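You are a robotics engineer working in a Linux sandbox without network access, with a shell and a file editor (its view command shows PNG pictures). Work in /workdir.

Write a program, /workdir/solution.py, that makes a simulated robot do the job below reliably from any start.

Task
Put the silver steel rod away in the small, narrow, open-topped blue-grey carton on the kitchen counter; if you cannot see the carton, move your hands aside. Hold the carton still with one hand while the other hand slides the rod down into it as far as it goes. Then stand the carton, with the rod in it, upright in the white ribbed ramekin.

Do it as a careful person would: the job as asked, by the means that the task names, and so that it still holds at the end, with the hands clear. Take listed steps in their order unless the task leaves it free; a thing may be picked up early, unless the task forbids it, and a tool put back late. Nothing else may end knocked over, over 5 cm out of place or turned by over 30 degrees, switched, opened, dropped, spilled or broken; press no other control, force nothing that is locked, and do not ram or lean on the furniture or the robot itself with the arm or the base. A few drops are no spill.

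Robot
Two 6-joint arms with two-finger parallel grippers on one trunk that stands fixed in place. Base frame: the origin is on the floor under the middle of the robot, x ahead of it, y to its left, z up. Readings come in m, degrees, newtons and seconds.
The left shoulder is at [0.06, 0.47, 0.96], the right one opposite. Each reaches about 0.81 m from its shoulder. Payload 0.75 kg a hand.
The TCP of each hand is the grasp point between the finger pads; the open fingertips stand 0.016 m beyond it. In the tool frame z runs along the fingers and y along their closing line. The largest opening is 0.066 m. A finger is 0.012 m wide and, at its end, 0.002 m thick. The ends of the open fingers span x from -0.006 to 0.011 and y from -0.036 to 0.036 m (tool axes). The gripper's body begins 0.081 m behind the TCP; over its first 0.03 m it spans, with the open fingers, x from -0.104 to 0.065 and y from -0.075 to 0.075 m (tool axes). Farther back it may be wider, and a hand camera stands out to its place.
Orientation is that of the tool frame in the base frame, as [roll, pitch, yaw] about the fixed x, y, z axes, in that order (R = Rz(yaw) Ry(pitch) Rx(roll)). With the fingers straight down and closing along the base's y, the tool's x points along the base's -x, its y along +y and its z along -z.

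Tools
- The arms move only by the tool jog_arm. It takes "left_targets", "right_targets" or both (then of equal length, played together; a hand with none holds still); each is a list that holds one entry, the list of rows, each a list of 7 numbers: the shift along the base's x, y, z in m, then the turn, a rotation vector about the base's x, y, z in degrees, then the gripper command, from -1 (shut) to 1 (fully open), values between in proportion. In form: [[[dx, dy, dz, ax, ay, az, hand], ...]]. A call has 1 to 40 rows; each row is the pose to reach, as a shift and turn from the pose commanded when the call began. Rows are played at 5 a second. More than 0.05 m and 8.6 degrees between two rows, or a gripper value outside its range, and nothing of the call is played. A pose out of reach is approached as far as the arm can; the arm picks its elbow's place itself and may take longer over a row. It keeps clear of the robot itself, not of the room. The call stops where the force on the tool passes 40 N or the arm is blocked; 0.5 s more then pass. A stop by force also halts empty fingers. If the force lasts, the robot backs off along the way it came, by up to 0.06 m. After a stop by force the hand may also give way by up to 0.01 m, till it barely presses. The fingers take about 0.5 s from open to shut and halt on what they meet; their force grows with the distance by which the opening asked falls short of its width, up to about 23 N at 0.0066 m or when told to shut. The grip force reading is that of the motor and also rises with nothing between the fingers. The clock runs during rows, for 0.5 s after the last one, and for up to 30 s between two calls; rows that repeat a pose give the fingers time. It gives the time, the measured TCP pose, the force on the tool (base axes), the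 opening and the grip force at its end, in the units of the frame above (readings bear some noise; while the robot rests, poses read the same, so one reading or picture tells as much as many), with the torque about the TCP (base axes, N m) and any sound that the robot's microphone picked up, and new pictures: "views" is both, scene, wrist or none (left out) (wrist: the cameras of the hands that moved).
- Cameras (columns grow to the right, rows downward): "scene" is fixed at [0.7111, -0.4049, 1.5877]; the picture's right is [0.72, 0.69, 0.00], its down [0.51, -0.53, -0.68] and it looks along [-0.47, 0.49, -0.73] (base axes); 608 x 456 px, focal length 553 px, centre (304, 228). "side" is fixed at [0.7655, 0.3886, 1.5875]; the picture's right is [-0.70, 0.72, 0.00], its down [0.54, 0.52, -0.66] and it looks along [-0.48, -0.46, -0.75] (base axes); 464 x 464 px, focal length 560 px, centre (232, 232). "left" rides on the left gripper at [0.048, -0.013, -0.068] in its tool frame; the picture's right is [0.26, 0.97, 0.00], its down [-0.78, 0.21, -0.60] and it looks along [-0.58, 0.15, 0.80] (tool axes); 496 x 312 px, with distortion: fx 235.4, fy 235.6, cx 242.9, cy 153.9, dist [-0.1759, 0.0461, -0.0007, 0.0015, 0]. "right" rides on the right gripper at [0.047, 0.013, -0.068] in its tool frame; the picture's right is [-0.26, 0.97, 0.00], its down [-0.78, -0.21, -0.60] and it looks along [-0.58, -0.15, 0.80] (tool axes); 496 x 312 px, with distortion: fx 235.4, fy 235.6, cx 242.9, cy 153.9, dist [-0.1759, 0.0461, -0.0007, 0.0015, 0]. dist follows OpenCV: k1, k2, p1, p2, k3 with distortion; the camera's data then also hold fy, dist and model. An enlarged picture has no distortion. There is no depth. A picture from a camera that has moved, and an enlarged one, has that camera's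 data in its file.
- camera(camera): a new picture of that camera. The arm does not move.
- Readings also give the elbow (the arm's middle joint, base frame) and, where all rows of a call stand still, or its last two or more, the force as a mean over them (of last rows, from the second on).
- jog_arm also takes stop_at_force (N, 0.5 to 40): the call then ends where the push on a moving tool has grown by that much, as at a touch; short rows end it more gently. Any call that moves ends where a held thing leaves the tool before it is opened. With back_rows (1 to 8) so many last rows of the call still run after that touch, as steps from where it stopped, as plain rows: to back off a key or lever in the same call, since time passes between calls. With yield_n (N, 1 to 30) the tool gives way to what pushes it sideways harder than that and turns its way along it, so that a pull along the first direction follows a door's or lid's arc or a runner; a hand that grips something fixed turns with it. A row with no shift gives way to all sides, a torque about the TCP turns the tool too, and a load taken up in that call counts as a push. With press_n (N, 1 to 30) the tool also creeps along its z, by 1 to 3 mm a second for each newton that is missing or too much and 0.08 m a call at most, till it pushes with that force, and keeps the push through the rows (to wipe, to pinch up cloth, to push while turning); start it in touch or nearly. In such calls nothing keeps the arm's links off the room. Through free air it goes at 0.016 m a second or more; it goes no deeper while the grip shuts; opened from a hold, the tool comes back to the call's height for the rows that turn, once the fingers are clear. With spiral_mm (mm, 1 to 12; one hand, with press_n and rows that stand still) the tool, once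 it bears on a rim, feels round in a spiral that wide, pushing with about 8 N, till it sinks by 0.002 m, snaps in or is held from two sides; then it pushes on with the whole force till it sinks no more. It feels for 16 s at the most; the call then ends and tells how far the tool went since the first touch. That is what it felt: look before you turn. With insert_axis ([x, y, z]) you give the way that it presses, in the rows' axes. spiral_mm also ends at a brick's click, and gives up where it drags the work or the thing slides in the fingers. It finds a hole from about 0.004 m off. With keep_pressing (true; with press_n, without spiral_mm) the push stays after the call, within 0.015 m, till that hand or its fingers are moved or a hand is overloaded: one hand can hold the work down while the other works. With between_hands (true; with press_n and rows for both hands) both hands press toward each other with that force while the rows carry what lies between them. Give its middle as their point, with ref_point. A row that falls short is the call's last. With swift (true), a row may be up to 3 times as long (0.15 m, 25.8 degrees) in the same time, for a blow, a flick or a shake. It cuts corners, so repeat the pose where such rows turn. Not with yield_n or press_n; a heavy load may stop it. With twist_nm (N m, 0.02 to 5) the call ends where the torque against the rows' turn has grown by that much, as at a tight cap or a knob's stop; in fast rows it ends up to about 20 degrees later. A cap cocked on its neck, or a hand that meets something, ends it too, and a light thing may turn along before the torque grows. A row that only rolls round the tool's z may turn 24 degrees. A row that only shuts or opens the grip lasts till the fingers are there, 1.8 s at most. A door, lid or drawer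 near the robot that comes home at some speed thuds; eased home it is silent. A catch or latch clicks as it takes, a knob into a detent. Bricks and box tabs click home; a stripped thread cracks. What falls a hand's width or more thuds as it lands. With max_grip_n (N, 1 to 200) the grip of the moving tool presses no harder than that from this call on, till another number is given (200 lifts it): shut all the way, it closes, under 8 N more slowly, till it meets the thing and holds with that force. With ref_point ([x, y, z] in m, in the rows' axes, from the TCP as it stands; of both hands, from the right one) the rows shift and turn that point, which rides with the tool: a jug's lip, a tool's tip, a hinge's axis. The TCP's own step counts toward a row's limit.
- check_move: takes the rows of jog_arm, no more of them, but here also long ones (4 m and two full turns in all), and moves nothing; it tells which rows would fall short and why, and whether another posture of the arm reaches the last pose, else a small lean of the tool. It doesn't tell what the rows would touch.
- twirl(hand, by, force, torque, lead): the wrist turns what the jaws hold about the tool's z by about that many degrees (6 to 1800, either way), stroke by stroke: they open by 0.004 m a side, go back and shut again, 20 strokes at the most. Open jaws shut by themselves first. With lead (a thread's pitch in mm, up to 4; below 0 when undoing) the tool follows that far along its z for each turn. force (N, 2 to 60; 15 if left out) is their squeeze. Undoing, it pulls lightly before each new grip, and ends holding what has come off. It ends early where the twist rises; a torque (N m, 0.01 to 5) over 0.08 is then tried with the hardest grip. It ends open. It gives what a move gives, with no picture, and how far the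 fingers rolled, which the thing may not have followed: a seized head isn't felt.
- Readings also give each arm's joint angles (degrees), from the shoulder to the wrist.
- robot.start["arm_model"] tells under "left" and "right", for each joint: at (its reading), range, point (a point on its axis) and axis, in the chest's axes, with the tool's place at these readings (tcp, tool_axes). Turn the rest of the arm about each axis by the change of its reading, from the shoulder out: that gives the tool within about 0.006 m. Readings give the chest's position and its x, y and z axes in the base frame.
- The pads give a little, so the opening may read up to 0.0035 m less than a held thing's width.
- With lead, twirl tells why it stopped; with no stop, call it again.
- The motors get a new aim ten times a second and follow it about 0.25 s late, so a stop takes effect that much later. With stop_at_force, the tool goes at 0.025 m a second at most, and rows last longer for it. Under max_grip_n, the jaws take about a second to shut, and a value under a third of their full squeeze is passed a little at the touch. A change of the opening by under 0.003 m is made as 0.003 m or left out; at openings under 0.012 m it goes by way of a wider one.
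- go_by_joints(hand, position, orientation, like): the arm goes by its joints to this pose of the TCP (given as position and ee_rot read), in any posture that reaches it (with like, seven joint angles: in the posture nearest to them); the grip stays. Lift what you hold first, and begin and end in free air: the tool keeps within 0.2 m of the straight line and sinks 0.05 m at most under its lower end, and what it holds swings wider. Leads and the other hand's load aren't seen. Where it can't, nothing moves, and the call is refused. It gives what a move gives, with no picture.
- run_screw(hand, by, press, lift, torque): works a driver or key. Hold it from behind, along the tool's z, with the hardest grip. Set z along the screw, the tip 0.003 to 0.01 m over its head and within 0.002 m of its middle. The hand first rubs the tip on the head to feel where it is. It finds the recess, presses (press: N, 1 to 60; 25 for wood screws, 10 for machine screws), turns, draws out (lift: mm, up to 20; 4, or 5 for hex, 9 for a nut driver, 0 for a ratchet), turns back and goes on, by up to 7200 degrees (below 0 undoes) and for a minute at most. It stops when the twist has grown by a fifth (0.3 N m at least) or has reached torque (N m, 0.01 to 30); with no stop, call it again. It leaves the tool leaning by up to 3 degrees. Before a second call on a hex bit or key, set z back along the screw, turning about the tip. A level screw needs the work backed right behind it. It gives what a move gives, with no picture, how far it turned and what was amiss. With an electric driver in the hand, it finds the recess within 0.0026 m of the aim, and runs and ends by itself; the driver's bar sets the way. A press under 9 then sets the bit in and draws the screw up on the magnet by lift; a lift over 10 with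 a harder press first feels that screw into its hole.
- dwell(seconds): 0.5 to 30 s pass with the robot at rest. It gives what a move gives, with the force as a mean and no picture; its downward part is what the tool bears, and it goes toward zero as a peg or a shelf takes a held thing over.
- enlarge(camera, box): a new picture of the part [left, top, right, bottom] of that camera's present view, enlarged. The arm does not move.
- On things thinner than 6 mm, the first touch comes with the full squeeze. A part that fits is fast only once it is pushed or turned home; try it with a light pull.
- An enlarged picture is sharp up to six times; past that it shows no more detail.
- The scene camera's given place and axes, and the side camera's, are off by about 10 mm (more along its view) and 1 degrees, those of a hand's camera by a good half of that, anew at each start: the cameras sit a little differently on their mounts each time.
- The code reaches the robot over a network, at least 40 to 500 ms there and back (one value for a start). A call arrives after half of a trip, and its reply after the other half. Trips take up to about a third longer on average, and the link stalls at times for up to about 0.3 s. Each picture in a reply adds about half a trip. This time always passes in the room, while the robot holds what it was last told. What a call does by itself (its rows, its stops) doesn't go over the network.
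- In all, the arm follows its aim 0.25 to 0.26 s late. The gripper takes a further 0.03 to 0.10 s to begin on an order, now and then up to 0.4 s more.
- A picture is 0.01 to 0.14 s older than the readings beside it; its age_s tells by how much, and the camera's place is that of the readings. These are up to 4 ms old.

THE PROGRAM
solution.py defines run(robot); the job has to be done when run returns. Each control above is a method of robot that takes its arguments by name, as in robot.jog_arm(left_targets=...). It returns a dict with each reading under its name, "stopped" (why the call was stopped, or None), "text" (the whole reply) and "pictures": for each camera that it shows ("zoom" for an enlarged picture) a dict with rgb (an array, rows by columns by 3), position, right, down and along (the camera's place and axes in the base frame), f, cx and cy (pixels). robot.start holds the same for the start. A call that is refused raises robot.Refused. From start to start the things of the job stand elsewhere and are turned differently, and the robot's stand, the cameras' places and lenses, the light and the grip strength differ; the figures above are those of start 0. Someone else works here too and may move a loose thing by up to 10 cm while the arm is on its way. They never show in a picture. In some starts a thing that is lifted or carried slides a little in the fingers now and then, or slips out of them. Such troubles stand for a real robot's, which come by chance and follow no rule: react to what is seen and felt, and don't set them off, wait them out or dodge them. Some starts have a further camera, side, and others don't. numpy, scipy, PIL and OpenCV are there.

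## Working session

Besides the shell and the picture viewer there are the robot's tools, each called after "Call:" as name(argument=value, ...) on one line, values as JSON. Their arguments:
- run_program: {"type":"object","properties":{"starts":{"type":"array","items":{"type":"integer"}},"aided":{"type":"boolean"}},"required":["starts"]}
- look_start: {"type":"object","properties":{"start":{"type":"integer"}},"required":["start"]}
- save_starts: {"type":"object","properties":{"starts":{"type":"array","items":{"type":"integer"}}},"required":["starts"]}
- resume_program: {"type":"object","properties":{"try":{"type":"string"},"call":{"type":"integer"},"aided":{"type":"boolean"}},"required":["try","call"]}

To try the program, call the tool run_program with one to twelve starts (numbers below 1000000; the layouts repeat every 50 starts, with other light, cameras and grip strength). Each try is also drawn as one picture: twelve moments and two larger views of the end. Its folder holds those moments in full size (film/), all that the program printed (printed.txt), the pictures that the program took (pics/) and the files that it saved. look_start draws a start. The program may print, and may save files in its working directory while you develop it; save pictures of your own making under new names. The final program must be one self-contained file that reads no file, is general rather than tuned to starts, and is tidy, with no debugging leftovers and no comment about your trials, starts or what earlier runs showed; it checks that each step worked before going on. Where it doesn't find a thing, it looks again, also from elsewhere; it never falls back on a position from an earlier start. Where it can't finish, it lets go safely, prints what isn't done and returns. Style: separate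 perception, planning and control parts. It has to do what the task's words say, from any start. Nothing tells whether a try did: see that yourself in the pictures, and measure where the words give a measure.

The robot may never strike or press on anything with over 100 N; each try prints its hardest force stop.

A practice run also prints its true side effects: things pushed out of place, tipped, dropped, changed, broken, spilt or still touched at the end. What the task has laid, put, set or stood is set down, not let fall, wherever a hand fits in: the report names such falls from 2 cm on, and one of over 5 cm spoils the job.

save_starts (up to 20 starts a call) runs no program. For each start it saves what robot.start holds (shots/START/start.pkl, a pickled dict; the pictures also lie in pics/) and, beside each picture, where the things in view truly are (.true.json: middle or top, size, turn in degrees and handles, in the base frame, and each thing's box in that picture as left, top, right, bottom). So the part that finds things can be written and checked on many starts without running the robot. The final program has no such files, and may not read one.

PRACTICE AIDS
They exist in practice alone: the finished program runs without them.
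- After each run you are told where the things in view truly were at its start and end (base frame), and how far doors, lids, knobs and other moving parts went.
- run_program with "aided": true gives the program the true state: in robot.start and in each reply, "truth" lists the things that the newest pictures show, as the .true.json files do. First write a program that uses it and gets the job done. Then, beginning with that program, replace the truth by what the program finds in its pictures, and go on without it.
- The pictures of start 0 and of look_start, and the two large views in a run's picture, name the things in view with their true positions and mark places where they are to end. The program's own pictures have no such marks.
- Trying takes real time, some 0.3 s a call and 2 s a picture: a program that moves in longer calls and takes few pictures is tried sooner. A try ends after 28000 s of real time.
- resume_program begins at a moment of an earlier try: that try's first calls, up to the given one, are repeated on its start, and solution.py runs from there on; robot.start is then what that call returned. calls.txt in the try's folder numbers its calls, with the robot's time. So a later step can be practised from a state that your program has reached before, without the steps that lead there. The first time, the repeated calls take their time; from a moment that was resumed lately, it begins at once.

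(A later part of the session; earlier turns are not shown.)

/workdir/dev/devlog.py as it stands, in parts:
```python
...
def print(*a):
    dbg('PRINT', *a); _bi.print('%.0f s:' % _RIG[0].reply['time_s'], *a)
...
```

```bash
cd /workdir; cat src/p3_planning.py
```

```text
# ======================================================================================
# Planning
# ======================================================================================

MIRROR = {"right": np.ones(6), "left": np.array([-1, 1, 1, -1, 1, -1])}
PARKED = {"left": np.radians([-5, -104, 88, 0, 106, 0]), "right": np.radians([-35, -104, 88, 0, 106, 0])}
# Right-arm postures that look down on the work area and between them turn every joint.
SURVEY = np.radians([[42, -76, 72, 0, 94, 42], [29, -51, 50, 52, 68, 130], [36, -66, 75, 58, 58, 35],
                     [61, -66, 60, -30, 96, -2], [62, -50, 48, -48, 76, -125], [27, -52, 42, 27, 84, -150]])
# Joint limits, which also keep the elbow and the wrist from getting straight.
LOWEST, HIGHEST = np.radians([[-150, -130, 14, -160, 13, -172], [150, 30, 150, 160, 119, 172]])
COMFORT = np.radians([20, 20, 30, 30, 22, 25])
BENT_ELBOW = np.radians(37)  # with a straighter elbow, the joints' friction reads as a force that stops the arm
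HOLD_HEIGHT, ROD_GRIP = 0.048, 0.032  # where the pads go: above the carton's base, below the rod's head
HOVER = 0.012  # of the rod's tip over the carton's mouth
# The first that is possible is taken. Over the ramekin's rim, a thing should have room to sag in the fingers.
CARRYING_HEIGHTS = 0.016, 0.036, RAMEKIN_HEIGHT + 0.032, RAMEKIN_HEIGHT + 0.013
WEDGING_DEPTH = 0.052  # a rod that is less deep in the carton wedges in its mouth when it is raised
PLAY, TIGHT_PLAY = 0.028, 0.012  # by how much the fingers open wider than a thing
EASY = 3.0  # a plan that costs less is taken as it is
REGRASP = 4.0  # the cost of letting go of the carton and taking it anew


@dataclass
class World:
    """What the robot believes about the counter."""

    front: float = 0.0  # x of its front edge
    clutter: np.ndarray = field(default_factory=joined)
    poses: dict = field(default_factory=dict)
    missed: dict = field(default_factory=lambda: {hand: [] for hand in HANDS})  # postures of grasps that failed
    steps: list = field(default_factory=list)  # the skills used so far

    def with_pose(self, thing, pose):
        """The world after a thing, with what is in it, has moved."""
        move = pose @ np.linalg.inv(self.poses[thing])
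        return replace(self, poses=self.poses | {part: move @ self.poses[part] for part in self.group(thing)})

    def body(self, *things):
        return joined(*(placed(self.poses[thing], thing.body) for thing in things if thing in self.poses))

    def body_without(self, *things):
        return self.body(*(thing for thing in self.poses if thing not in things))

    def group(self, thing):
        return (CARTON, ROD) if thing is CARTON and self.packed else (thing,)

    @property
    def rod_depth(self):
        """How far the rod reaches into the carton."""
        if CARTON not in self.poses or ROD not in self.poses:
            return 0
        ends = place(np.linalg.solve(self.poses[CARTON], self.poses[ROD]), [0 * UP, ROD_LENGTH * UP])
        end = ends[ends[:, 2].argmin()]
        within = (np.abs(end[:2]) < CARTON_SIZE[:2] / 2 + 0.002).all() and end[2] > -0.01
        return max(CARTON_SIZE[2] - end[2], 0) if within else 0

    @property
    def packed(self):
        return self.rod_depth > 0.02

    @property
    def carton_stands(self):
        return CARTON in self.poses and tilt_of(self.poses[CARTON]) < 8

    @property
    def carton_lies(self):
        return CARTON in self.poses and lies(self.poses[CARTON])

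    @property
    def carton_in_ramekin(self):
        return (CARTON in self.poses and RAMEKIN in self.poses
                and np.linalg.norm((self.poses[CARTON] - self.poses[RAMEKIN])[:2, 3]) < RAMEKIN_MOUTH - 0.01)

    def undone(self):
        """The parts of the job that are still to do."""
        parts = {"the rod is not in the carton": self.packed,
                 "the carton does not stand upright in the ramekin": self.carton_stands and self.carton_in_ramekin}
        return [text for text, done in parts.items() if not done]


def displacement(thing, before, after):
    """How far a thing has moved, at the point where that is most."""
    points = thing.body[:, :3]
    return np.linalg.norm(place(after, points) - place(before, points), axis=1).max()


def clutter_at(feet, world):
    """A body for the tall things with these feet, without those that belong to the job."""
    known = world.body_without()
    feet = feet[cdist(feet[:, :2], known[:, :2]).min(1) > 0.05]
    feet = np.unique(np.round(feet / 0.03), axis=0) * 0.03
    return joined(*(balls([x, y, COUNTER_Z + 0.03, 0.03], [x, y, COUNTER_Z + 0.16, 0.03], 4) for x, y, _ in feet))


def at_rest(world, thing):
    """The pose that a thing takes when it is left where it was last known to be."""
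    pose = world.poses[thing]
    if thing is ROD:
        return lying_rod(place(pose, ROD.middle), np.radians(heading_of(pose[:3, 2])))
    if thing is CARTON and tilt_of(pose) < 30:
        return standing([*pose[:2, 3], COUNTER_Z + RAMEKIN_FLOOR * world.carton_in_ramekin], heading_of(pose[:3, 0]))
    return pose


@dataclass
class Grasp:
    hand: str
    thing: Thing
    offset: np.ndarray  # the tool's pose in the frame of the held thing
    skew: np.ndarray  # the turn of the thing that the closing fingers will undo
    width: float
    opening: float  # of the fingers on their way in
    cost: float
    origin: np.ndarray = None  # where the thing was taken from

    def tool(self, world):
        return world.poses[self.thing] @ self.skew @ self.offset


def straight(hand, poses):
    """Joint positions along straight moves of the tool from each pose to the next."""
    yield inverse(hand, poses[0])
    for start, end in zip(poses, poses[1:]):
        shift, rotation = difference(start, end)
        count = int(max(np.linalg.norm(shift) / 0.02, np.linalg.norm(rotation) / 0.15)) + 1
        for step in range(count):
            yield inverse(hand, blend(start, end, (step + 1) / count))


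def strain(joints):
    """0 for an easy posture, more near the limits and infinite beyond them."""
    room = np.minimum(joints - LOWEST, HIGHEST - joints)
    if room.min() < 0:
        return np.inf
    return np.sum(np.maximum(0, 1 - room / COMFORT) ** 2) + 40 * max(0, BENT_ELBOW - joints[2])


def path_cost(world, hand, path, opening, obstacles, between=joined(), load=joined(), margin=0.004):
    """The worst strain and tightness on a path. `between` may be between the fingers, `load` rides in them."""
    postures, worst = [], 0
    for joints in path:
        worst = max(worst, strain(joints))
        if worst == np.inf or (postures and np.abs(joints - postures[-1]).max() > 0.5):
            return np.inf
        postures.append(joints)
    least, near_clutter = np.inf, False
    for joints in postures[::-1]:
        body, held = arm_body(hand, joints, opening), placed(forward(hand, joints), load)
        least = min(least, height_of(body[FINGERTIP_BALLS:]), gap(joined(body, held), obstacles),
                    gap(body[FINGER_BALLS:], between))
        if least < margin or height_of(body) < -0.001 or height_of(held) < -0.003:
            return np.inf
        near_clutter = near_clutter or gap(body, world.clutter) < 0
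    return worst + max(0, 1 - (least - margin) / 0.012) ** 2 + 2 * near_clutter


def cheapest(options, limit=None):
    """Of pairs of a cost and a choice, the cheapest one, looking at `limit` possible ones at most."""
    possible = islice((option for option in options if option[0] < np.inf), limit)
    return min(possible, key=lambda option: option[0], default=(np.inf, None))


def way_in(hand, pose):
    """Tool poses that lead to a grasp: high above it, close before it, and there."""
    near = shifted(pose, -0.045 * pose[:3, 2])
    inward = unit((SHOULDER[hand] - near[:3, 3]) * [1, 1, 0])
    return [shifted(near, 0.05 * UP + 0.012 * inward), near, pose]


def route(world, hand, start, end, opening, obstacles, load=joined()):
    """Joint positions that lead through free air from one posture to another, or None. A load stays over the counter."""
    def moved(joints, shift):
        return inverse(hand, shifted(forward(hand, joints), shift))

    def raised(joints, height):
        return moved(joints, height * (UP + 0.5 * unit(SHOULDER[hand] - forward(hand, joints)[:3, 3])))

    def cost(corners):
        path = np.vstack([np.linspace(a, b, int(np.abs(a - b).max() / 0.08) + 2)
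                          for a, b in zip([start, *corners], corners)])
        away = np.minimum(np.abs(path - start).max(1), np.abs(path - end).max(1)) > 0.12
        least, inmost = 1.0, np.inf
        for joints in path[away]:
            held = placed(forward(hand, joints), load)
            body = joined(arm_body(hand, joints, opening), held)
            least = min(least, gap(body, obstacles), height_of(body), max(gap(body, world.clutter), 0.01))
            inmost = min(inmost, held[:, 0].mean() if len(held) else np.inf)
            if least < 0.008:
                return np.inf
        return len(corners) + 200 * max(0, 0.03 - least) + 40 * max(0, world.front + 0.07 - inmost)

    home, halfway = SURVEY[0] * MIRROR[hand], (start + end) / 2
    detours = [[], [home], [raised(home, 0.06)]]
    for height in (0.04, 0.08):
        leave, arrive = raised(start, height), raised(end, height)
        detours += [[moved(halfway, height * way)] for way in (UP, X, Y, -Y, UP + X, UP + Y, UP - Y)]
        detours += [[leave], [arrive], [leave, arrive], [leave, home, arrive]]
    return cheapest((cost([*detour, end]), [*detour, end]) for detour in detours
                    if all(strain(joints) < np.inf for joints in detour))[1]


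def plan_glance(world, hand, point, obstacles):
    """A posture from which a hand's camera sees a point from close by, or None."""
    def option(aside, pitch, distance):
        pose = tool_pose(point, heading_of(point - SHOULDER[hand]) + aside, pitch) @ frame(-distance * LINE_OF_SIGHT)
        joints = inverse(hand, pose)
        cost = path_cost(world, hand, [joints], MAX_OPENING, obstacles, margin=0.03)
        return cost + abs(aside) / 100 + abs(pitch - 60) / 50 + 10 * distance, joints

    return cheapest(option(*way) for way in product((0, -30, 30), (30, 45, 60, 75, 90), (0.12, 0.18, 0.26)))[1]


def shapes_of_grasp(thing):
    """Ways to pinch a thing: the offset, the skew, the width, and how little each is liked."""
    if thing is CARTON:
        pitches = (-45, -25, -10, 0, 10, 20, 25, 35, 45, 60, 75, 90, 105, 120, 135, 150, 165, 180)
        for face, pitch, skew, higher in product(range(0, 360, 90), pitches, (0, -13, 13), (0, 0.012, -0.015)):
            offset = tool_pose((HOLD_HEIGHT + higher) * UP, face, pitch) @ frame(-PAD)
            wide = face % 180 > 0
            dislike = 0.2 * wide + 0.3 * (not 20 < pitch <= 90) + abs(skew) / 6 + 250 * abs(higher)
            yield offset, frame(axes=turn(2, np.radians(skew))), CARTON_SIZE[1 - wide], dislike
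    else:
        for lean, flip, skew in product((0, -15, 15, -30, 30, -45, 45), (np.pi, 0), (0, -30, 30)):
            reach = FINGERTIP - ROD_RADIUS + 0.001 + abs(lean) * 0.00005
            offset = tool_pose(ROD_GRIP * UP, 0, lean) @ frame(axes=turn(2, flip)) @ frame([-PAD[0], 0, -reach])
            turned = frame(ROD_GRIP * UP, turn(0, np.radians(skew))) @ frame(-ROD_GRIP * UP)
            yield offset, turned, 2 * ROD_RADIUS, abs(lean) / 30 + abs(skew) / 8


SHAPES_OF_GRASP = {thing: list(shapes_of_grasp(thing)) for thing in (CARTON, ROD)}


def grasps(world, thing, hands=HANDS, suits=lambda offset: True, beside=joined()):
    """The possible grasps of a thing where it is, the best first."""
    found, obstacles = [], joined(world.body_without(thing), beside)
    for hand, (offset, skew, width, dislike) in product(hands, SHAPES_OF_GRASP[thing]):
        pose = world.poses[thing] @ skew @ offset
        if suits(offset) and abs(pose[2, 1]) < 0.7 and pose[2, 2] < -0.2 and strain(inverse(hand, pose)) < np.inf:
            path = list(straight(hand, way_in(hand, pose)))
            dislike += 3 * sum(np.abs(path[-1] - joints).max() < 0.15 for joints in world.missed[hand])
            for play, extra in ((PLAY, 0), (TIGHT_PLAY, 2)):
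                cost = path_cost(world, hand, path, width + play, obstacles, between=world.body(thing), margin=0.003)
                if cost < np.inf:
                    found.append(Grasp(hand, thing, offset, skew, width, width + play, dislike + extra + cost))
                    break
    return sorted(found, key=lambda grasp: grasp.cost)


def way_across(world, grasp, goal):
    """The cost and the tool poses of the lowest way to lift a grasped thing, bring it over a goal and leave it there."""
    hand, group = grasp.hand, world.group(grasp.thing)
    start, end = grasp.tool(world), goal @ grasp.offset
    after = world.with_pose(grasp.thing, goal)
    leaving = path_cost(world, hand, straight(hand, way_in(hand, end)), grasp.width + PLAY,
                        after.body_without(*group), between=after.body(*group), margin=0.002)
    load, obstacles = placed(np.linalg.inv(end), after.body(*group)), world.body_without(*group)
    floors = [height_of(world.body(*group)), height_of(after.body(*group))]
    heights = [height for height in CARRYING_HEIGHTS if height > min(floors[0], 0.06) - 0.012]
    for height in heights if leaving < np.inf else ():
        poses = [shifted(pose, max(height - floor, 0) * UP) for pose, floor in zip((start, end), floors)]
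        across = path_cost(world, hand, straight(hand, poses), grasp.width, obstacles, load=load, margin=0.008)
        if across < np.inf:
            down = path_cost(world, hand, straight(hand, [poses[1], end]), grasp.width, obstacles, load=load,
                             margin=0.002)
            return max(leaving, across, down) + 5 * height, poses
    return np.inf, None


@dataclass
class Carry:
    grasp: Grasp
    goal: np.ndarray
    stages: list  # tool poses: lifted, and over the goal


def plan_carry(world, ways, goals):
    """The cost and the best carry by any of the grasps to any of the goals, which come with a cost of their own."""
    options = []
    for grasp, (extra, goal) in product(ways, goals):
        end = goal @ grasp.offset
        if end[2, 2] < -0.1 and (final := strain(inverse(grasp.hand, end))) < np.inf:
            shift, rotation = difference(grasp.tool(world), end)
            effort = grasp.cost + extra + np.linalg.norm(shift) + 0.2 * np.linalg.norm(rotation)
            options.append((effort + final, effort, grasp, goal))
    best = np.inf, None
    for least, effort, grasp, goal in sorted(options, key=lambda option: option[0])[:120]:
        if least + 0.4 > best[0]:
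            break
        cost, stages = way_across(world, grasp, goal)
        best = cheapest([best, (effort + cost, Carry(grasp, goal, stages))])
    return best


def ramekin_goals(world):
    """Poses of the carton standing in the ramekin: in its middle, or a little nearer to the arm."""
    middle = world.poses[RAMEKIN][:3, 3] + RAMEKIN_FLOOR * UP
    nearer = 0.012 * unit((SHOULDER["right"] - middle) * [1, 1, 0])
    return [(cost, standing(middle + shift, yaw))
            for cost, shift in ((0, 0), (1.5, nearer)) for yaw in range(0, 360, 12)]


def rod_in_carton(carton, heading, raised=0.0):
    """The rod's pose when it stands on its tip on the carton's floor, or so much higher."""
    floor = place(carton, CARTON_FLOOR * UP)
    axes = turn(2, np.radians(heading)) @ turn(0, np.pi)
    return frame(floor + (ROD_LENGTH + raised) * UP, axes)


def way_down(carton, heading, offset):
    """Tool poses for the rod: off to the side, over the carton's mouth, and all the way down."""
    over = rod_in_carton(carton, heading, CARTON_DEPTH + HOVER) @ offset
    return [shifted(over, 0.015 * UP - 0.04 * over[:3, 2]), over, rod_in_carton(carton, heading) @ offset]


def plan_insertion(world, holder, offset, joints=None):
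    """The cost and the heading of the left hand's best way down past the holding arm, near `joints` if given."""
    carton, obstacles = world.poses[CARTON], joined(world.body(RAMEKIN), holder)

    def cost(heading):
        poses = way_down(carton, heading, offset)
        if strain(inverse("left", poses[-1])) == np.inf:
            return np.inf
        there = path_cost(world, "left", straight("left", poses), 2 * ROD_RADIUS, obstacles, between=world.body(CARTON))
        if there == np.inf:
            return np.inf
        back = straight("left", way_in("left", poses[-1]))
        swing = 0 if joints is None else 0.3 * np.abs(inverse("left", poses[1]) - joints).max()
        return swing + max(there, path_cost(world, "left", back, 2 * ROD_RADIUS + PLAY, obstacles))

    return cheapest((cost(heading), heading) for heading in range(-165, 60, 15))


def hold_suits(offset):
    """A hold has to come from the side, to leave the carton's mouth free."""
    return offset[2, 2] > -0.45


def raising_suits(offset):
    """To stand the carton up, the hand has to come from the side of its mouth."""
    return offset[2, 2] < -0.5


def rod_grasp_suits(offset):
    """With the rod upright, the hand has to point level or a little down, with its camera below."""
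    return offset[2, 0] > 0.8 and offset[2, 2] > -0.3


def plan_packing(world):
    """The cost and the best pair of grasps to hold the carton where it stands and put the rod in."""
    def options():
        for hold in grasps(world, CARTON, ["right"], hold_suits)[:3]:
            holder = arm_body("right", inverse("right", hold.tool(world)), hold.width)
            for pick in grasps(world, ROD, ["left"], rod_grasp_suits, holder)[:1]:
                cost, heading = plan_insertion(world, holder, pick.offset)
                if cost < np.inf:
                    packed = replace(world, poses=world.poses | {ROD: rod_in_carton(world.poses[CARTON], heading)})
                    holding = plan_carry(packed, [hold], ramekin_goals(world))[0]
                    yield pick.cost + cost + min(holding, hold.cost + REGRASP), (hold, pick)

    if not world.carton_stands or world.carton_in_ramekin:
        return np.inf, None
    return cheapest(options())


def awkwardness(thing, pose):
    """How far a thing is from where, and how, the arms work on it with most ease."""
    x, y, _ = place(pose, thing.middle)
    if thing is ROD:
        return np.hypot(x - 0.44, y - 0.20) + (180 - abs(heading_of(pose[:3, 2]))) / 500
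    return np.hypot(x - 0.47, y - 0.04) + abs((heading_of(pose[:3, 0]) + 10) % 180 - 90) / 600 + tilt_of(pose) / 100


def free_spots(world, thing, lying=False):
    """Clear places on the counter for a thing, the best first. With `lying`, the carton is only turned."""
    obstacles, pose = joined(world.body_without(*world.group(thing)), world.clutter), world.poses[thing]
    points = list(product(world.front + np.arange(0.09, 0.28, 0.03), np.arange(-0.11, 0.3, 0.03), [COUNTER_Z]))
    if lying:
        points.sort(key=lambda point: np.linalg.norm(point - pose[:3, 3]))
        spots = [standing(point, yaw) @ frame((pose[2, 3] - COUNTER_Z) * UP, pose[:3, :3])
                 for point, yaw in product(points, range(0, 360, 45))]
    else:
        spots = ([lying_rod(point, np.radians(heading)) for point, heading in product(points, range(0, 360, 45))]
                 if thing is ROD else [standing(point, yaw) for point, yaw in product(points, (30, 55, 80, 105))])
        spots.sort(key=lambda spot: awkwardness(thing, spot))
    return [spot for spot in spots if gap(world.with_pose(thing, spot).body(*world.group(thing)), obstacles) > 0.04]


def plan_move(world, thing, outlook, lying=False):
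    """The cost, the grasp and the goals of the best move to a spot whose outlook is a low cost."""
    def options():
        for spot in free_spots(world, thing, lying):
            goals = [(0, spot), (0, spot @ frame(axes=turn(2, np.pi)))]
            cost, carry = plan_carry(world, ways, goals)
            if carry:
                yield cost + outlook(world.with_pose(thing, spot)), (carry.grasp, goals)

    ways = grasps(world, thing)
    return cheapest(islice(options(), 40), limit=4)


def way_back_in(world, grasp):
    """Shifts from a grasp that lift the rod to the fallen carton's axis, push it home and lay it down."""
    carton, along = world.poses[CARTON], (world.poses[ROD] @ grasp.skew)[:3, 2]
    lift = (carton[2, 3] - COUNTER_Z - ROD_RADIUS - 0.001) * UP
    push = (world.rod_depth - CARTON_DEPTH) * np.sign(along @ carton[:3, 2]) * along
    return [lift, lift + push, 0.002 * UP + push]


def plan_reseating(world):
    """The best grasp to push the rod back into the fallen carton, or None."""
    def option(grasp):
        path = straight(grasp.hand, [shifted(grasp.tool(world), shift) for shift in way_back_in(world, grasp)])
        return grasp.cost + path_cost(world, grasp.hand, path, grasp.opening, world.body(CARTON, RAMEKIN)), grasp

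    return cheapest(map(option, grasps(world, ROD)), limit=5)[1]


def plan_next(world):
    """The name of the skill to use next and its arguments, or None."""
    def delivery(after):
        return plan_carry(after, grasps(after, CARTON), ramekin_goals(after))

    def packing(after):
        return plan_packing(after)[0]

    def taking(thing, *conditions):
        return lambda after: min((grasp.cost for grasp in grasps(after, thing, *conditions)), default=np.inf)

    def nearing(thing):
        return thing, lambda after: 200 * awkwardness(thing, after.poses[thing])

    slid_out = world.carton_lies and 0.008 < world.rod_depth < WEDGING_DEPTH
    if slid_out and world.steps[-2:].count("reseat") < 2 and (grasp := plan_reseating(world)):
        return "reseat", [grasp]
    # Moves that make the next step easy, and moves that only help when nothing else can be done.
    turning = [(CARTON, taking(CARTON, HANDS, raising_suits), True)] if world.carton_lies else []
    if world.packed:
        cost, carry = delivery(world)
        direct, easing = ("deliver", [carry]), [(CARTON, lambda after: delivery(after)[0])]
        freeing = turning
    else:
        cost, pair = plan_packing(world)
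        direct, easing = ("pack", pair), [(CARTON, packing), (ROD, packing)]
        freeing = [nearing(ROD), nearing(CARTON), *turning, (CARTON, taking(ROD))]
    for move in easing if cost > EASY else []:
        total, plan = plan_move(world, *move)
        if total < cost:
            return "move", plan
    if cost < np.inf:
        return direct
    for thing, outlook, *lying in freeing:
        total, plan = plan_move(world, thing, outlook, *lying)
        if total < outlook(world):
            return "move", plan
    return None
```

```bash
cd /workdir; cat src/p4_control.py; cat dev/devlog.py; cat dev/lg.sh dev/v.py dev/lib.py
```

```text
# ======================================================================================
# Control: the arms and cameras
# ======================================================================================

class Mishap(Exception):
    """A step did not work out; the robot has to look again and replan."""


@dataclass
class Pace:
    shift: float  # of the TCP from one row to the next, at most
    swing: float  # of any joint from one row to the next, at most
    steps: int  # in one call, at most
    lead: float = 1.0  # share of the joints' dead band that is made up for


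FAST, GENTLE, SLOW = Pace(0.035, 0.12, 22), Pace(0.016, 0.07, 8), Pace(0.005, 0.03, 8)
DAMPED = replace(SLOW, lead=0.65)


class Arm:
    """Moves one arm to true, calibrated poses and makes up for the friction in its joints."""

    DEAD_BAND = np.radians([0.16, 1.15, 0.35, 0.17, 0.22, 0.10])
    REVERSAL = np.radians(0.08)

    def __init__(self, rig, hand):
        self.rig, self.hand = rig, hand
        self.grip = 1.0
        self.leaning = 0.0  # how far the command lies below the hand, to press it down

    @property
    def read_joints(self):
        return inverse(self.hand, read_pose(self.rig.reply, self.hand))

    @property
    def joints(self):
        return self.read_joints + self.rig.calibration.joint_errors(self.hand)

    @property
    def pose(self):
        return forward(self.hand, self.joints)

    @property
    def width(self):
        return self.rig.reply[f"{self.hand}_gripper_width"]

    @property
    def body(self):
        return arm_body(self.hand, self.joints, self.width)

    def jog(self, rows, **options):
        rows = [[float(value) for value in [*row, self.grip]] for row in rows]
        return self.rig.call("jog_arm", **{f"{self.hand}_targets": [rows]}, **options)

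    def follow(self, path, pace):
        """Pass through joint positions, in legs that each set out from where the arm has really got to."""
        corners = np.array([self.joints, *path])
        tools = np.array([forward(self.hand, joints)[:3, 3] for joints in corners])
        lengths = np.maximum(np.linalg.norm(np.diff(tools, axis=0), axis=1) / pace.shift,
                             np.abs(np.diff(corners, axis=0)).max(1) / pace.swing)
        marks = np.r_[0, np.cumsum(lengths + 1e-9)]
        ends = np.linspace(0, marks[-1], int(marks[-1] / pace.steps) + 2)
        for first, last in zip(ends, ends[1:]):
            share = np.linspace(0, 1, int(1.3 * (last - first)) + 3)[1:]
            share = (share + (1 - np.cos(np.pi * share)) / 2) / 2
            steps = np.column_stack([np.interp(first + share * (last - first), marks, joint) for joint in corners.T])
            self.play(steps, pace.lead * self.DEAD_BAND)

    def play(self, steps, dead_band):
        """Lead each joint by its dead band while it moves; at rest it would creep on, so end without."""
        aims, lead, last = [self.joints], np.zeros(6), self.joints
        for joints in [*steps, steps[-1], steps[-1]]:
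            lead = np.clip(lead + (joints - last) / self.REVERSAL, -1, 1)
            aims.append(joints + dead_band * lead)
            last = joints
        errors = self.rig.calibration.joint_errors(self.hand)
        commands = [forward(self.hand, joints - errors) for joints in [*aims, last]]
        poses = []
        for before, command in zip(commands, commands[1:]):
            shift, rotation = difference(before, command)
            parts = int(max(np.linalg.norm(shift) / 0.048, np.linalg.norm(rotation) / 0.145)) + 1
            poses += [blend(before, command, (part + 1) / parts) for part in range(parts)]
        poses.insert(0, shifted(commands[0], -self.leaning * UP))
        self.leaning = 0.0
        for first in range(0, len(poses) - 1, 40):
            moves = [difference(poses[first], pose) for pose in poses[first + 1:first + 41]]
            stopped = self.jog([[*shift, *np.degrees(rotation)] for shift, rotation in moves])["stopped"]
            if stopped:
                raise Mishap(f"the {self.hand} arm was stopped: {stopped}")

    def slide(self, pose, pace=GENTLE):
        """Move in a straight line."""
        path = np.array(list(straight(self.hand, [self.pose, pose])))
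        if np.abs(np.diff(path, axis=0)).max() > 0.8:
            raise Mishap(f"the {self.hand} wrist would have to swing round")
        self.follow(path[1:], pace)

    def settle(self, pose, tolerance=0.0015, point=PAD):
        """Correct the pose until a point of the tool frame is within the tolerance of its place."""
        pace, before = SLOW, np.zeros(3)
        for attempt in range(5):
            miss = place(self.pose, point) - place(pose, point)
            if np.linalg.norm(miss) < tolerance and np.linalg.norm(difference(self.pose, pose)[1]) < 12 * tolerance:
                return
            if miss @ before < -2 * tolerance ** 2:  # overshot
                pace = DAMPED
            elif np.linalg.norm(miss) > 0.006 and attempt > 1:
                raise Mishap(f"something is in the way of the {self.hand} hand")
            self.slide(pose, pace)
            before = miss

    def feel_down(self, pose, beyond=0.014):
        """Go down to a pose in steps until something bears the hand. Returns how far above it that was."""
        pressed = 0.0
        while (above := self.pose[2, 3] - pose[2, 3]) > -beyond:
            step = 0.004 if pressed > 0.005 else np.clip(above - 0.006, 0.004, 0.016)
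            aim = shifted(pose, (above - step) * UP)
            self.slide(aim, SLOW)
            short = self.pose[2, 3] - aim[2, 3]
            pressed = pressed + short if short > 0.0016 else 0.0
            if pressed > 0.006 and step - short < 0.0016:
                self.jog([[0, 0, pressed, 0, 0, 0]])
                return above - step + short
        return above

    def lean(self, depth):
        """Bear down lightly until the next move."""
        self.leaning += depth
        self.jog([[0, 0, -depth, 0, 0, 0]])

    def open(self, width=MAX_OPENING):
        self.grip = 2 * min(width, MAX_OPENING) / MAX_OPENING - 1
        self.jog(np.zeros((2, 6)))

    def close(self, force):
        self.grip = -1.0
        self.jog(np.zeros((3, 6)), max_grip_n=force)


class Rig:
    """The robot: its latest readings, its arms and its calibrated cameras."""

    def __init__(self, robot):
        self.robot, self.reply = robot, robot.start
        self.calibration = Calibration()
        self.arms = {hand: Arm(self, hand) for hand in HANDS}

    def call(self, tool, **arguments):
        try:
            reply = getattr(self.robot, tool)(**arguments)
        except self.robot.Refused as refusal:
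            raise Mishap(f"{tool} was refused: {refusal}") from refusal
        if "left_position" in reply:
            self.reply = reply
        return reply

    def calibrated(self, picture, camera):
        arms = {hand: (arm.read_joints, arm.width) for hand, arm in self.arms.items()}
        return self.calibration.apply(View(picture, camera, arms))

    def view(self, camera):
        return self.calibrated(self.call("camera", camera=camera)["pictures"][camera], camera)

    def zoom(self, body, margin=0.02):
        """Enlarged scene views of a body: one, or none where the camera does not cover it."""
        wide = self.calibrated(self.robot.start["pictures"]["scene"], "scene")
        pixels = wide.project(body[:, :3])
        if not wide.inside(pixels).any():
            return []
        size = np.array(wide.rgb.shape[1::-1])
        border = (margin + body[:, 3].max()) * wide.scale(body[:, :3].mean(0))
        half = size * np.clip(((np.ptp(pixels, axis=0) / 2 + border) / size).max(), 1 / 12, 1 / 2)
        middle = np.clip((pixels.min(0) + pixels.max(0)) / 2, half, size - half)
        box = [int(round(value)) for value in (*(middle - half), *(middle + half))]
        return [self.calibrated(self.call("enlarge", camera="scene", box=box)["pictures"]["zoom"], "scene")]




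# ---- development logging (not part of the final program) ----
import pickle as _pk, time as _tm, traceback as _tb, builtins as _bi, sys as _sys
_LOG = {'views': [], 'fits': [], 'worlds': []}
_RIG = []; _W = []
def dbg(*a):
    with open('dbg.txt', 'a') as f:
        _bi.print('%6.1f' % (_RIG[0].reply['time_s'] if _RIG else 0), *a, file=f)
def print(*a):
    dbg('PRINT', *a); _bi.print('%.0f s:' % _RIG[0].reply['time_s'], *a)
np.set_printoptions(suppress=True, precision=4, linewidth=200)
_init = Rig.__init__
def _i(self, robot): _init(self, robot); _RIG.append(self)
Rig.__init__ = _i
_call = Rig.call
_N = [0]; _TRUTH = {}
_NAMES = {'eyelet setter': 'rod', 'open eyelet setter carton': 'carton', 'ramekin': 'ramekin'}
def _c(self, tool, **a):
    r = _call(self, tool, **a); _N[0] += 1
    self.last = r
    if tool in ('camera', 'enlarge'):
        for t in r.get('truth') or []:
            if t['name'] in _NAMES and 'centre' in t: _TRUTH[_NAMES[t['name']]] = t
    if r.get('stopped'): dbg('STOPPED', r['text'][:400].replace('\n', ' | '))
    for l in r.get('text', '').split('\n'):
        if 'sound' in l.lower() or 'heard' in l.lower(): dbg('SOUND', l)
    return r
Rig.call = _c
_cal = Rig.calibrated
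def _cb(self, picture, camera):
    v = _cal(self, picture, camera)
    if picture is not self.robot.start['pictures']['scene']:
        v.call = _N[0]; v.index = len(_LOG['views']); v.truth = self.last.get('truth')
        _LOG['views'].append({k: x for k, x in v.__dict__.items() if not k.startswith('_')} | {'rgb': cv2.imencode('.png', v.rgb)[1]})
    return v
_apply = Calibration.apply
def _ap(self, v):
    _apply(self, v)
    if hasattr(v, 'index'): _LOG['views'][v.index].update(pose=v.pose, tint=v.tint, hidden_by=v.hidden_by)
    return v
Calibration.apply = _ap
def _rss():
    import resource; return 'rss %d' % (resource.getrusage(resource.RUSAGE_SELF).ru_maxrss // 1024)
Rig.calibrated = _cb
_follow = Arm.follow
def _f(self, path, pace):
    try: _follow(self, path, pace)
    finally:
        s, r = difference(forward(self.hand, path[-1]), self.pose)
        dbg('  #%d' % _N[0], self.hand, 'at', self.pose[:3, 3], 'miss', (s * 1000).round(1), np.degrees(r).round(1), 'F', self.rig.reply[self.hand + '_ft_force'], 'w', self.width, 'q', np.degrees(self.joints).round())
Arm.follow = _f
_fit = fit
def best_fit(thing, views, guesses, spread, axes=np.eye(3), *a):
    r, g = max(((_fit(thing, views, g, spread, axes, *a), g) for g in guesses), key=lambda x: x[0].merit)
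    return _logfit(r, thing, views, g, spread, axes)
def fit(thing, views, pose, spread, axes=np.eye(3), *a, **k):
    return _logfit(_fit(thing, views, pose, spread, axes, *a, **k), thing, views, pose, spread, axes)
def _logfit(r, thing, views, pose, spread, axes):
    m0, m1 = place(pose, thing.middle), place(r.pose, thing.middle)
    who = [f.name for f in _tb.extract_stack() if f.name in ('shift_of', 'slip_in', 'examine', 'search', 'rod_in_carton', 'take')][-1:]
    t = _TRUTH.get(thing.name)
    dbg('    fit', *who, thing.name, [v.index for v in views], 'q %.2f seen %.2f m %.2f' % (r.quality, r.seen, r.merit), 'mid', m1, 'z', r.pose[:3, 2].round(3), 'yaw %.0f' % heading_of(r.pose[:3, 0]),
        'd', (1000 * (m1 - m0) @ axes).round(1), np.degrees(difference(pose, r.pose)[1] @ axes).round(1), *(['TRUE', (1000 * (m1 - t['centre'])).round(), t.get('yaw'), t.get('tilt')] if t else []))
    _LOG['fits'].append(dict(who=who, thing=thing.name, views=[v.index for v in views], hidden=[v.hidden_by for v in views], guess=pose, pose=r.pose, spread=spread, axes=axes, quality=r.quality, seen=r.seen, call=_N[0], truth=t))
    return r
def _trace(cls, name):
    f = getattr(cls, name)
    def g(self, *a, **k):
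        d = lambda x: ('%s %s p%.0f w%.0f c%.1f' % (x.hand, x.thing.name, np.degrees(np.arcsin(np.clip(-x.offset[2, 2], -1, 1))), x.width * 1000, x.cost) if isinstance(x, Grasp) else getattr(x, 'hand', None) or getattr(x, 'name', ''))
        a2 = [x.grasp if isinstance(x, Carry) else x for x in a]
        dbg('>', name, '#%d' % _N[0], getattr(self, 'hand', ''), *map(d, a2))
        r = f(self, *a, **k)
        if name in ('feel_down', 'close'): dbg('<', name, r, self.width)
        return r
    setattr(cls, name, g)
for _n in ('take', 'let_go', 'carry', 'insert', 'line_up', 'pack', 'deliver', 'move', 'reseat', 'put_back', 'put_down', 'withdraw', 'tour', 'glance', 'find'): _trace(Worker, _n)
for _n in ('feel_down', 'close'): _trace(Arm, _n)
_plan_next = plan_next
def plan_next(world):
    _LOG['worlds'].append((world.front, world.clutter, {t.name: p for t, p in world.poses.items()}))
    dbg(_rss(), 'front', world.front, 'clutter', np.unique(world.clutter[:, :2], axis=0).round(2).tolist())
    return _plan_next(world)
_run = run
def run(robot):
    t = _tm.process_time()
    try: _run(robot)
    finally:
        _LOG['errors'] = _RIG[0].calibration.errors if _RIG else None
        _LOG['truth'] = robot.start.get('truth')
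        _pk.dump(_LOG, open('log.pkl', 'wb')); dbg('cpu', _tm.process_time() - t, 'calls', _N[0], 'pictures', len(_LOG['views']), _rss())
#!/bin/bash
# usage: lg.sh run from_time to_time [grep -v pattern]
awk -v a=$2 -v b=$3 '$1>=a && $1<=b' /workdir/runs/$1/dbg.txt | grep -v "fit search" | grep -Ev "${4:-ZZZZ}" | sed -E 's/  +/ /g; s/\[ /[/g; s/ \]/]/g; s/ F \[[^]]*\]//; s/ q \[[^]]*\]//' | cut -c1-${W:-185}
import sys; sys.path.insert(0,'dev')
from lib import *
S=load_src(*SRC)
ims=[];labs=[]
for spec in sys.argv[2:]:
    run,idx=spec.split(':'); R=Run(S,run)
    for i in map(int,idx.split(',')):
        v=R.view(i); im=(255*(v.rgb/255)**0.7).astype(np.uint8)
        F=[f for f in R.fits if i in f['views']]
        if F:
            f=F[-1]; v.hidden_by=f['hidden'][f['views'].index(i)]; im=draw(S,v,R.things.get(f['thing'],S.ROD),f['pose'])
        ims.append(im); labs.append(f'{run[4:]} {i}')
show(ims,int(sys.argv[1]),labs,h=312)
import pickle,numpy as np,glob,cv2,sys,os,time
np.set_printoptions(suppress=True,precision=3,linewidth=200)
def load_src(*names):
    g={'__name__':'sol'}
    import types
    m=types.ModuleType('sol'); sys.modules['sol']=m
    exec(compile(''.join(open('/workdir/src/'+n).read() for n in names),'sol','exec'),m.__dict__)
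    return m
sys.path.insert(0,'/workdir')
from sheet import sheet
def load_run(S,r):
    L=pickle.load(open(r+'/log.pkl','rb')); V=[]
    for d in L['views']:
        v=S.View.__new__(S.View); v.__dict__.update(d); v._features={}; V.append(v)
    if 'tint' not in L['views'][0]:
        P=S.MAP_POINTS[100:500:10,350:950:10]
        for v in V:
            e={h:L['errors'][{'left':6,'right':18}[h]:][:6] for h in S.HANDS}
            B=[]
            for h in S.HANDS:
                q=S.inverse(h,v.tools[h])+(e[h] if len(V) and any(v is w for w in V[:13]) else 0)
                b=S.arm_body(h,q,v.widths[h]); B.append(b[:S.FINGER_BALLS] if h==v.name else b)
            v.hidden_by=np.vstack(B)
        for n in ('scene','left','right'):
            c=[S.sample(S.blueness(v.rgb),v.project(P))[v.sees(P)] for v in V[:13] if v.name==n]
            for v in V:
                if v.name==n and c: v.tint=float(np.median(np.concatenate(c)))
    L['V']=V
    T={}
    for t in (L['truth'] or [])+sum([v.truth or [] for v in V[:13]],[]): T.setdefault(t['name'],t)
    L['T']=T
    return L
SURVEYS=sorted(glob.glob('/workdir/runs/007_*')+glob.glob('/workdir/runs/010_*')+glob.glob('/workdir/runs/006_*'),key=lambda r:int(r.split('start')[-1]))
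def show(ims,cols,labels=None,h=None,name='a'):
    ims=[cv2.cvtColor(i,cv2.COLOR_GRAY2RGB) if i.ndim==2 else i for i in ims]
    if h: ims=[cv2.resize(i,None,fx=h/i.shape[0],fy=h/i.shape[0],interpolation=cv2.INTER_AREA) for i in ims]
    cv2.imwrite(f'/workdir/view/{name}.png',sheet(ims,cols,labels=labels)[:,:,::-1])
def u8(a,lo,hi): return np.clip((a-lo)/(hi-lo)*255,0,255).astype(np.uint8)

def draw(S,v,thing,pose,im=None,col=(0,255,0),k=1):
    if im is None: im=cv2.resize((255*(v.rgb/255)**0.7).astype(np.uint8),None,fx=k,fy=k)
    o=thing.outline(np.linalg.solve(pose,v.pose)[:3,3],pose[2,:3]); o=o[o[:,6]>=0.8]
    P=S.place(pose,o[:,:3]); px=(v.project(P)+.5)*k-.5
    for p,s in zip(px,v.sees(P)):
        if abs(p).max()<1e4: cv2.circle(im,tuple(np.rint(p).astype(int)),1,col if s else (255,0,0),-1)
    return im
def true_poses(S,T):
    c=T['open eyelet setter carton']; r=T['eyelet setter']; m=T['ramekin']
    return {S.CARTON:S.standing([*c['centre'][:2],0.89],c['yaw']),
      S.ROD:S.frame([r['centre'][0]+.06,r['centre'][1],0.8955],S.turn(1,-np.pi/2)), S.RAMEKIN:S.standing([*m['centre'][:2],0.89],0)}

SRC=('p1_geometry.py','p2a_calib.py','p2b_things.py','p3_planning.py','p4_control.py','p5_job.py')
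class Run:
    def __init__(s,S,r):
        s.S=S; s.name=os.path.basename(r); s.L=pickle.load(open((r if '/' in r else '/workdir/runs/'+r)+'/log.pkl','rb')); s.fits=s.L['fits']
        s.things={t.name:t for t in (S.CARTON,S.ROD,S.RAMEKIN)}
    def view(s,i,hidden=None):
        S=s.S; v=S.View.__new__(S.View); v.__dict__.update(s.L['views'][i]); v.rgb=cv2.imdecode(v.rgb,1); v._features={}
        if hidden is not None: v.hidden_by=hidden
        return v
    def views(s,f): return [s.view(i,h) for i,h in zip(f['views'],f['hidden'])]
def runs(S,pat): return (Run(S,r) for r in sorted(glob.glob('/workdir/runs/'+pat)) if os.path.exists(r+'/log.pkl'))
def runs_from(S,first): return (Run(S,r) for r in sorted(glob.glob('/workdir/runs/0*')) if os.path.basename(r)>=first and os.path.exists(r+'/log.pkl'))
```

```bash
cd /workdir; ls runs/025_start106 runs/025_start106/film; W=220 dev/lg.sh 025_start106 330 420
```

```text
runs/025_start106:
calls.txt
dbg.txt
film
film.png
log.pkl
pics
printed.txt
solution.py

runs/025_start106/film:
00_0s.png
01_33s.png
02_56s.png
03_91s.png
04_112s.png
05_132s.png
06_171s.png
07_203s.png
08_236s.png
09_312s.png
10_387s.png
11_405s.png
 331.8 #146 left at [0.5005 0.0972 0.9869] miss [0. -0.4 0.1] [0.1 -0.2 -0.1] w 0.0378
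 334.4 #147 left at [0.4925 0.1045 1.0371] miss [1.1 -0.9 0.2] [-0.1 0.4 -0.1] w 0.0378
 341.0 #148 left at [0.2723 0.4522 1.1557] miss [-1.3 0.9 16.2] [0.4 -0.1 -2.1] w 0.0378
 341.0 fit rod_in_carton rod [67, 68] q 0.47 seen 1.94 m 0.41 mid [0.4858 0.0497 0.9546] z [0.024 0.037 -0.999] yaw -100 d [0.6 1.1 -0.9] [-4.7 0.4 -0.] TRUE [3. 5. 1.] 168.0 180
 341.0 > carry #150 right ramekin
 341.0 fit shift_of ramekin [69, 70] q 0.40 seen 0.76 m 0.29 mid [0.4982 -0.1681 0.913] z [0. 0. 1.] yaw 0 d [-0.1 -0.2 0.] [0. 0. 0.] TRUE [3. 2. -0.] -144.0 0
 341.0 fit shift_of ramekin [69, 70] q 0.40 seen 0.76 m 0.29 mid [0.4982 -0.1681 0.913] z [0. 0. 1.] yaw 0 d [-0.1 -0.3 0.] [0. 0. 0.] TRUE [3. 2. -0.] -144.0 0
 347.5 #153 right at [0.4837 0.0353 1.0148] miss [1.7 0.5 -8.8] [-0.9 0.6 -0.1] w 0.0207
 347.5 fit slip_in carton [71, 72] q 0.45 seen 1.59 m 0.38 mid [0.4849 0.0413 0.9935] z [0.023 0.012 1.] yaw 80 d [1.6 0.3 -1.6] [0.2 1.8 0.7] TRUE [1. 2. 1.] 81.0 1
 347.5 fit shift_of ramekin [73, 74] q 0.41 seen 0.73 m 0.29 mid [0.4982 -0.1683 0.913] z [0. 0. 1.] yaw 0 d [-0. -0.2 0.] [0. 0. 0.] TRUE [3. 2. -0.] -144.0 0
 347.5 fit shift_of ramekin [73, 74] q 0.41 seen 0.73 m 0.29 mid [0.4982 -0.1683 0.913] z [0. 0. 1.] yaw 0 d [-0.1 -0.1 0.] [0. 0. 0.] TRUE [3. 2. -0.] -144.0 0
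 357.1 #159 right at [0.4983 -0.1763 1.0278] miss [1.5 -0.4 4.2] [0.4 0.2 0.3] w 0.0207
 357.1 fit slip_in carton [75, 76] q 0.49 seen 1.59 m 0.41 mid [0.4984 -0.1716 1.0048] z [0.014 0.023 1.] yaw 84 d [2. 0.6 -0.3] [0.2 -0.1 -0.1] TRUE [2. 1. -1.] 85.0 2
 357.1 fit shift_of ramekin [77, 78] q 0.38 seen 0.87 m 0.28 mid [0.4981 -0.1671 0.913] z [0. 0. 1.] yaw 0 d [-0.1 1.2 0.] [0. 0. 0.] TRUE [3. 3. -0.] -144.0 0
 357.1 fit shift_of ramekin [77, 78] q 0.38 seen 0.87 m 0.28 mid [0.498 -0.1671 0.913] z [0. 0. 1.] yaw 0 d [-0.2 1.2 0.] [0. 0. 0.] TRUE [3. 3. -0.] -144.0 0
 357.1 > feel_down #163 right 
 362.3 #164 right at [0.4952 -0.1731 1.011] miss [-2.6 0.3 -0.8] [0.1 -0.2 0.] w 0.0207
 365.0 #165 right at [0.4991 -0.1744 0.9947] miss [1.3 -1. -0.2] [0. 0.1 -0.3] w 0.0207
 367.6 #166 right at [0.4967 -0.1726 0.9789] miss [-1.2 0.8 0.2] [-0.2 -0.1 0.1] w 0.0207
 370.3 #167 right at [0.4979 -0.1739 0.9632] miss [0.1 -0.5 0.3] [0. 0. 0.1] w 0.0207
 372.4 #168 right at [0.4962 -0.1731 0.9583] miss [-1.6 0.3 -0.9] [-0.1 0. 0.] w 0.0207
 374.5 #169 right at [0.4983 -0.1745 0.9549] miss [0.5 -1.1 0.5] [0.2 0.1 0.] w 0.0207
 376.6 #170 right at [0.499 -0.174 0.9547] miss [1.1 -0.6 3.9] [0.4 0. -0.1] w 0.0207
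 378.6 #171 right at [0.4991 -0.1732 0.9544] miss [1.3 0.2 3.7] [0.6 -0.1 -0.4] w 0.0207
 379.7 < feel_down -0.00144901639278305 0.0207
 379.7 > let_go #172 right
 384.9 #175 right at [0.4938 -0.2119 0.9767] miss [0.6 1.9 5.4] [0.2 -0.6 0.1] w 0.0489
 387.4 #176 right at [0.4842 -0.2205 1.022] miss [1.4 -0.6 0.7] [0. -0.1 -0.1] w 0.0489
 394.2 #177 right at [0.2351 -0.5922 1.1475] miss [-0.5 0.7 8.] [-0.4 0.1 1.2] w 0.0489
 394.2 > withdraw #177 
 394.2 > let_go #177 left
 394.2 > let_go #177 right
 394.2 > find #177 ramekin carton rod
 394.2 fit examine ramekin [80] q 0.38 seen 0.88 m 0.29 mid [0.4983 -0.168 0.913] z [0. 0. 1.] yaw 0 d [0.3 -0.9 0.] [0. 0. 0.] TRUE [3. 2. -0.] -144.0 0
 394.2 fit examine ramekin [80] q 0.38 seen 0.88 m 0.29 mid [0.4983 -0.168 0.913] z [0. 0. 1.] yaw 0 d [0.2 -0.9 0.] [0. 0. 0.] TRUE [3. 2. -0.] -144.0 0
 394.2 fit examine carton [82] q 0.34 seen 0.74 m 0.24 mid [0.4989 -0.1723 0.933] z [0. 0. 1.] yaw 82 d [-0.2 -4.9 0.] [0. 0. -1.5] TRUE [3. 2. -2.] 85.0 8
 394.2 fit examine carton [82] q 0.42 seen 0.74 m 0.30 mid [0.498 -0.1753 0.933] z [0. 0. 1.] yaw 84 d [-1. -7.8 0.] [0. 0. 0.7] TRUE [2. -1. -2.] 85.0 8
 394.2 fit examine carton [82] q 0.43 seen 0.72 m 0.31 mid [0.4948 -0.1825 0.925] z [0. 0. 1.] yaw 85 d [-3.3 -7.2 0.] [0. 0. -5.] TRUE [-1. -8. -10.] 85.0 8
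 394.2 fit examine carton [83] q 0.06 seen 0.53 m 0.04 mid [0.6754 -0.3868 0.925] z [0. 0. 1.] yaw 6 d [-0.6 1.2 0.] [0. 0. 5.6] TRUE [179. -213. -10.] 85.0 8
 394.2 fit examine carton [83] q 0.13 seen 0.75 m 0.09 mid [0.662 -0.3876 0.925] z [0. 0. 1.] yaw -3 d [-14. 0.4 0.] [0. 0. -3.4] TRUE [166. -214. -10.] 85.0 8
 394.2 fit examine carton [83] q 0.28 seen 0.67 m 0.19 mid [0.6916 -0.3619 0.906] z [-0.122 -0.993 0.] yaw -97 d [29.6 25.7 0.] [0. 0. -7.] TRUE [196. -188. -29.] 85.0 8
 394.2 fit examine carton [84] q 0.24 seen 0.60 m 0.16 mid [0.699 -0.3408 0.925] z [0. 0. 1.] yaw -7 d [1. -0.8 0.] [0. 0. -7.] TRUE [203. -167. -10.] 85.0 8
 394.2 fit examine carton [84] q 0.22 seen 0.62 m 0.15 mid [0.7012 -0.3313 0.925] z [0. 0. 1.] yaw -6 d [3.2 8.7 0.] [0. 0. -5.5] TRUE [205. -157. -10.] 85.0 8
 394.2 fit examine carton [84] q 0.35 seen 0.45 m 0.21 mid [0.7244 -0.3539 0.901] z [-0.995 0.102 0.] yaw -96 d [25.4 -13.1 0.] [-0. -0. 39.1] TRUE [228. -180. -34.] 85.0 8
 394.2 fit examine carton [85] q 0.43 seen 0.72 m 0.30 mid [0.4948 -0.1826 0.925] z [0. 0. 1.] yaw 85 d [-0.1 -1.2 0.] [0. 0. -0.6] TRUE [-1. -9. -10.] 85.0 8
 394.2 fit examine carton [85] q 0.43 seen 0.72 m 0.30 mid [0.4948 -0.1826 0.925] z [0. 0. 1.] yaw 85 d [-0.1 -1.2 0.] [0. 0. -0.9] TRUE [-1. -9. -10.] 85.0 8
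 394.2 fit examine carton [85] q 0.43 seen 0.72 m 0.30 mid [0.4948 -0.1826 0.925] z [0. 0. 1.] yaw 85 d [-0. 0. 0.] [0. 0. -50.1] TRUE [-1. -9. -10.] 85.0 8
 394.2 fit rod_in_carton rod [87] q 0.62 seen 1.00 m 0.47 mid [0.4955 -0.1835 0.9631] z [0.037 0.258 -0.965] yaw -96 d [-3.2 0.1 2.7] [2.8 -2.3 -0.] TRUE [3. 0. 1.] 171.0 160
 394.2 PRINT The rod is in the carton, and the carton stands in the ramekin.
 394.2 cpu 54.035968172000004 calls 186 pictures 88 rss 275
```

```bash
cd /workdir; python dev/v.py 3 025_start106:79,80,81,82,83,84,85,86,87
```

```text
(no output)
```

View /workdir/view/a.png

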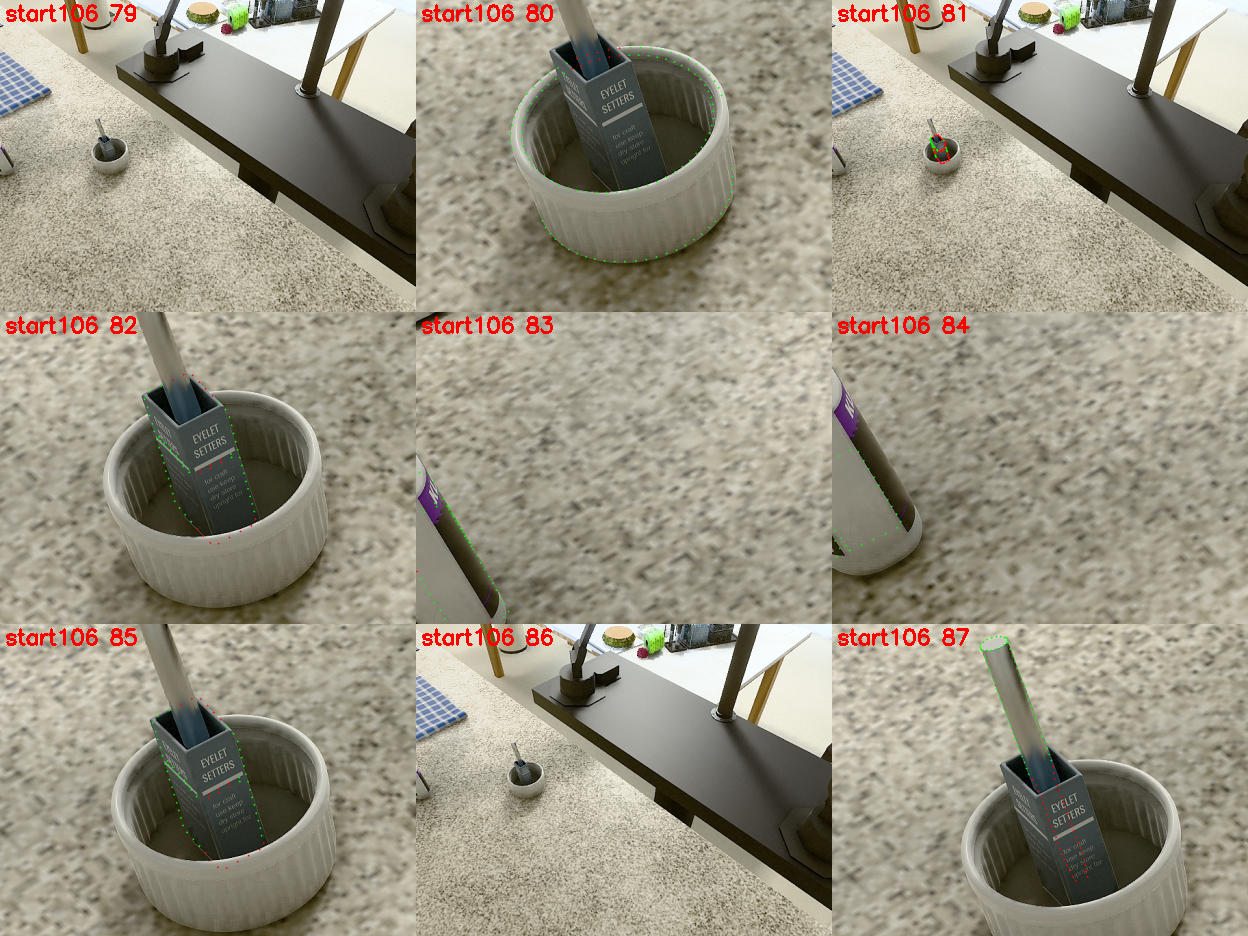

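```bash
cd /workdir; python -c "
import cv2,numpy as np
a=[cv2.imread('runs/025_start106/film/'+n) for n in ('10_387s.png','11_405s.png')]
print([x.shape for x in a])
cv2.imwrite('view/b.png',np.hstack(a))"; cat runs/025_start106/printed.txt; tail -22 runs/025_start106/calls.txt | cut -c1-260
```

```text
[(400, 640, 3), (400, 640, 3)]
394 s: The rod is in the carton, and the carton stands in the ramekin.
165 365.0 s jog_arm
166 367.6 s jog_arm
167 370.3 s jog_arm
168 372.4 s jog_arm
169 374.5 s jog_arm
170 376.6 s jog_arm
171 378.6 s jog_arm
172 379.7 s jog_arm
173 381.0 s jog_arm
174 382.4 s jog_arm
175 384.9 s jog_arm
176 387.4 s jog_arm
177 394.2 s jog_arm
178 394.5 s camera
179 395.1 s enlarge
180 395.8 s camera
181 396.4 s enlarge
182 398.1 s enlarge
183 400.0 s enlarge
184 402.1 s enlarge
185 403.8 s camera
186 404.4 s enlarge
```

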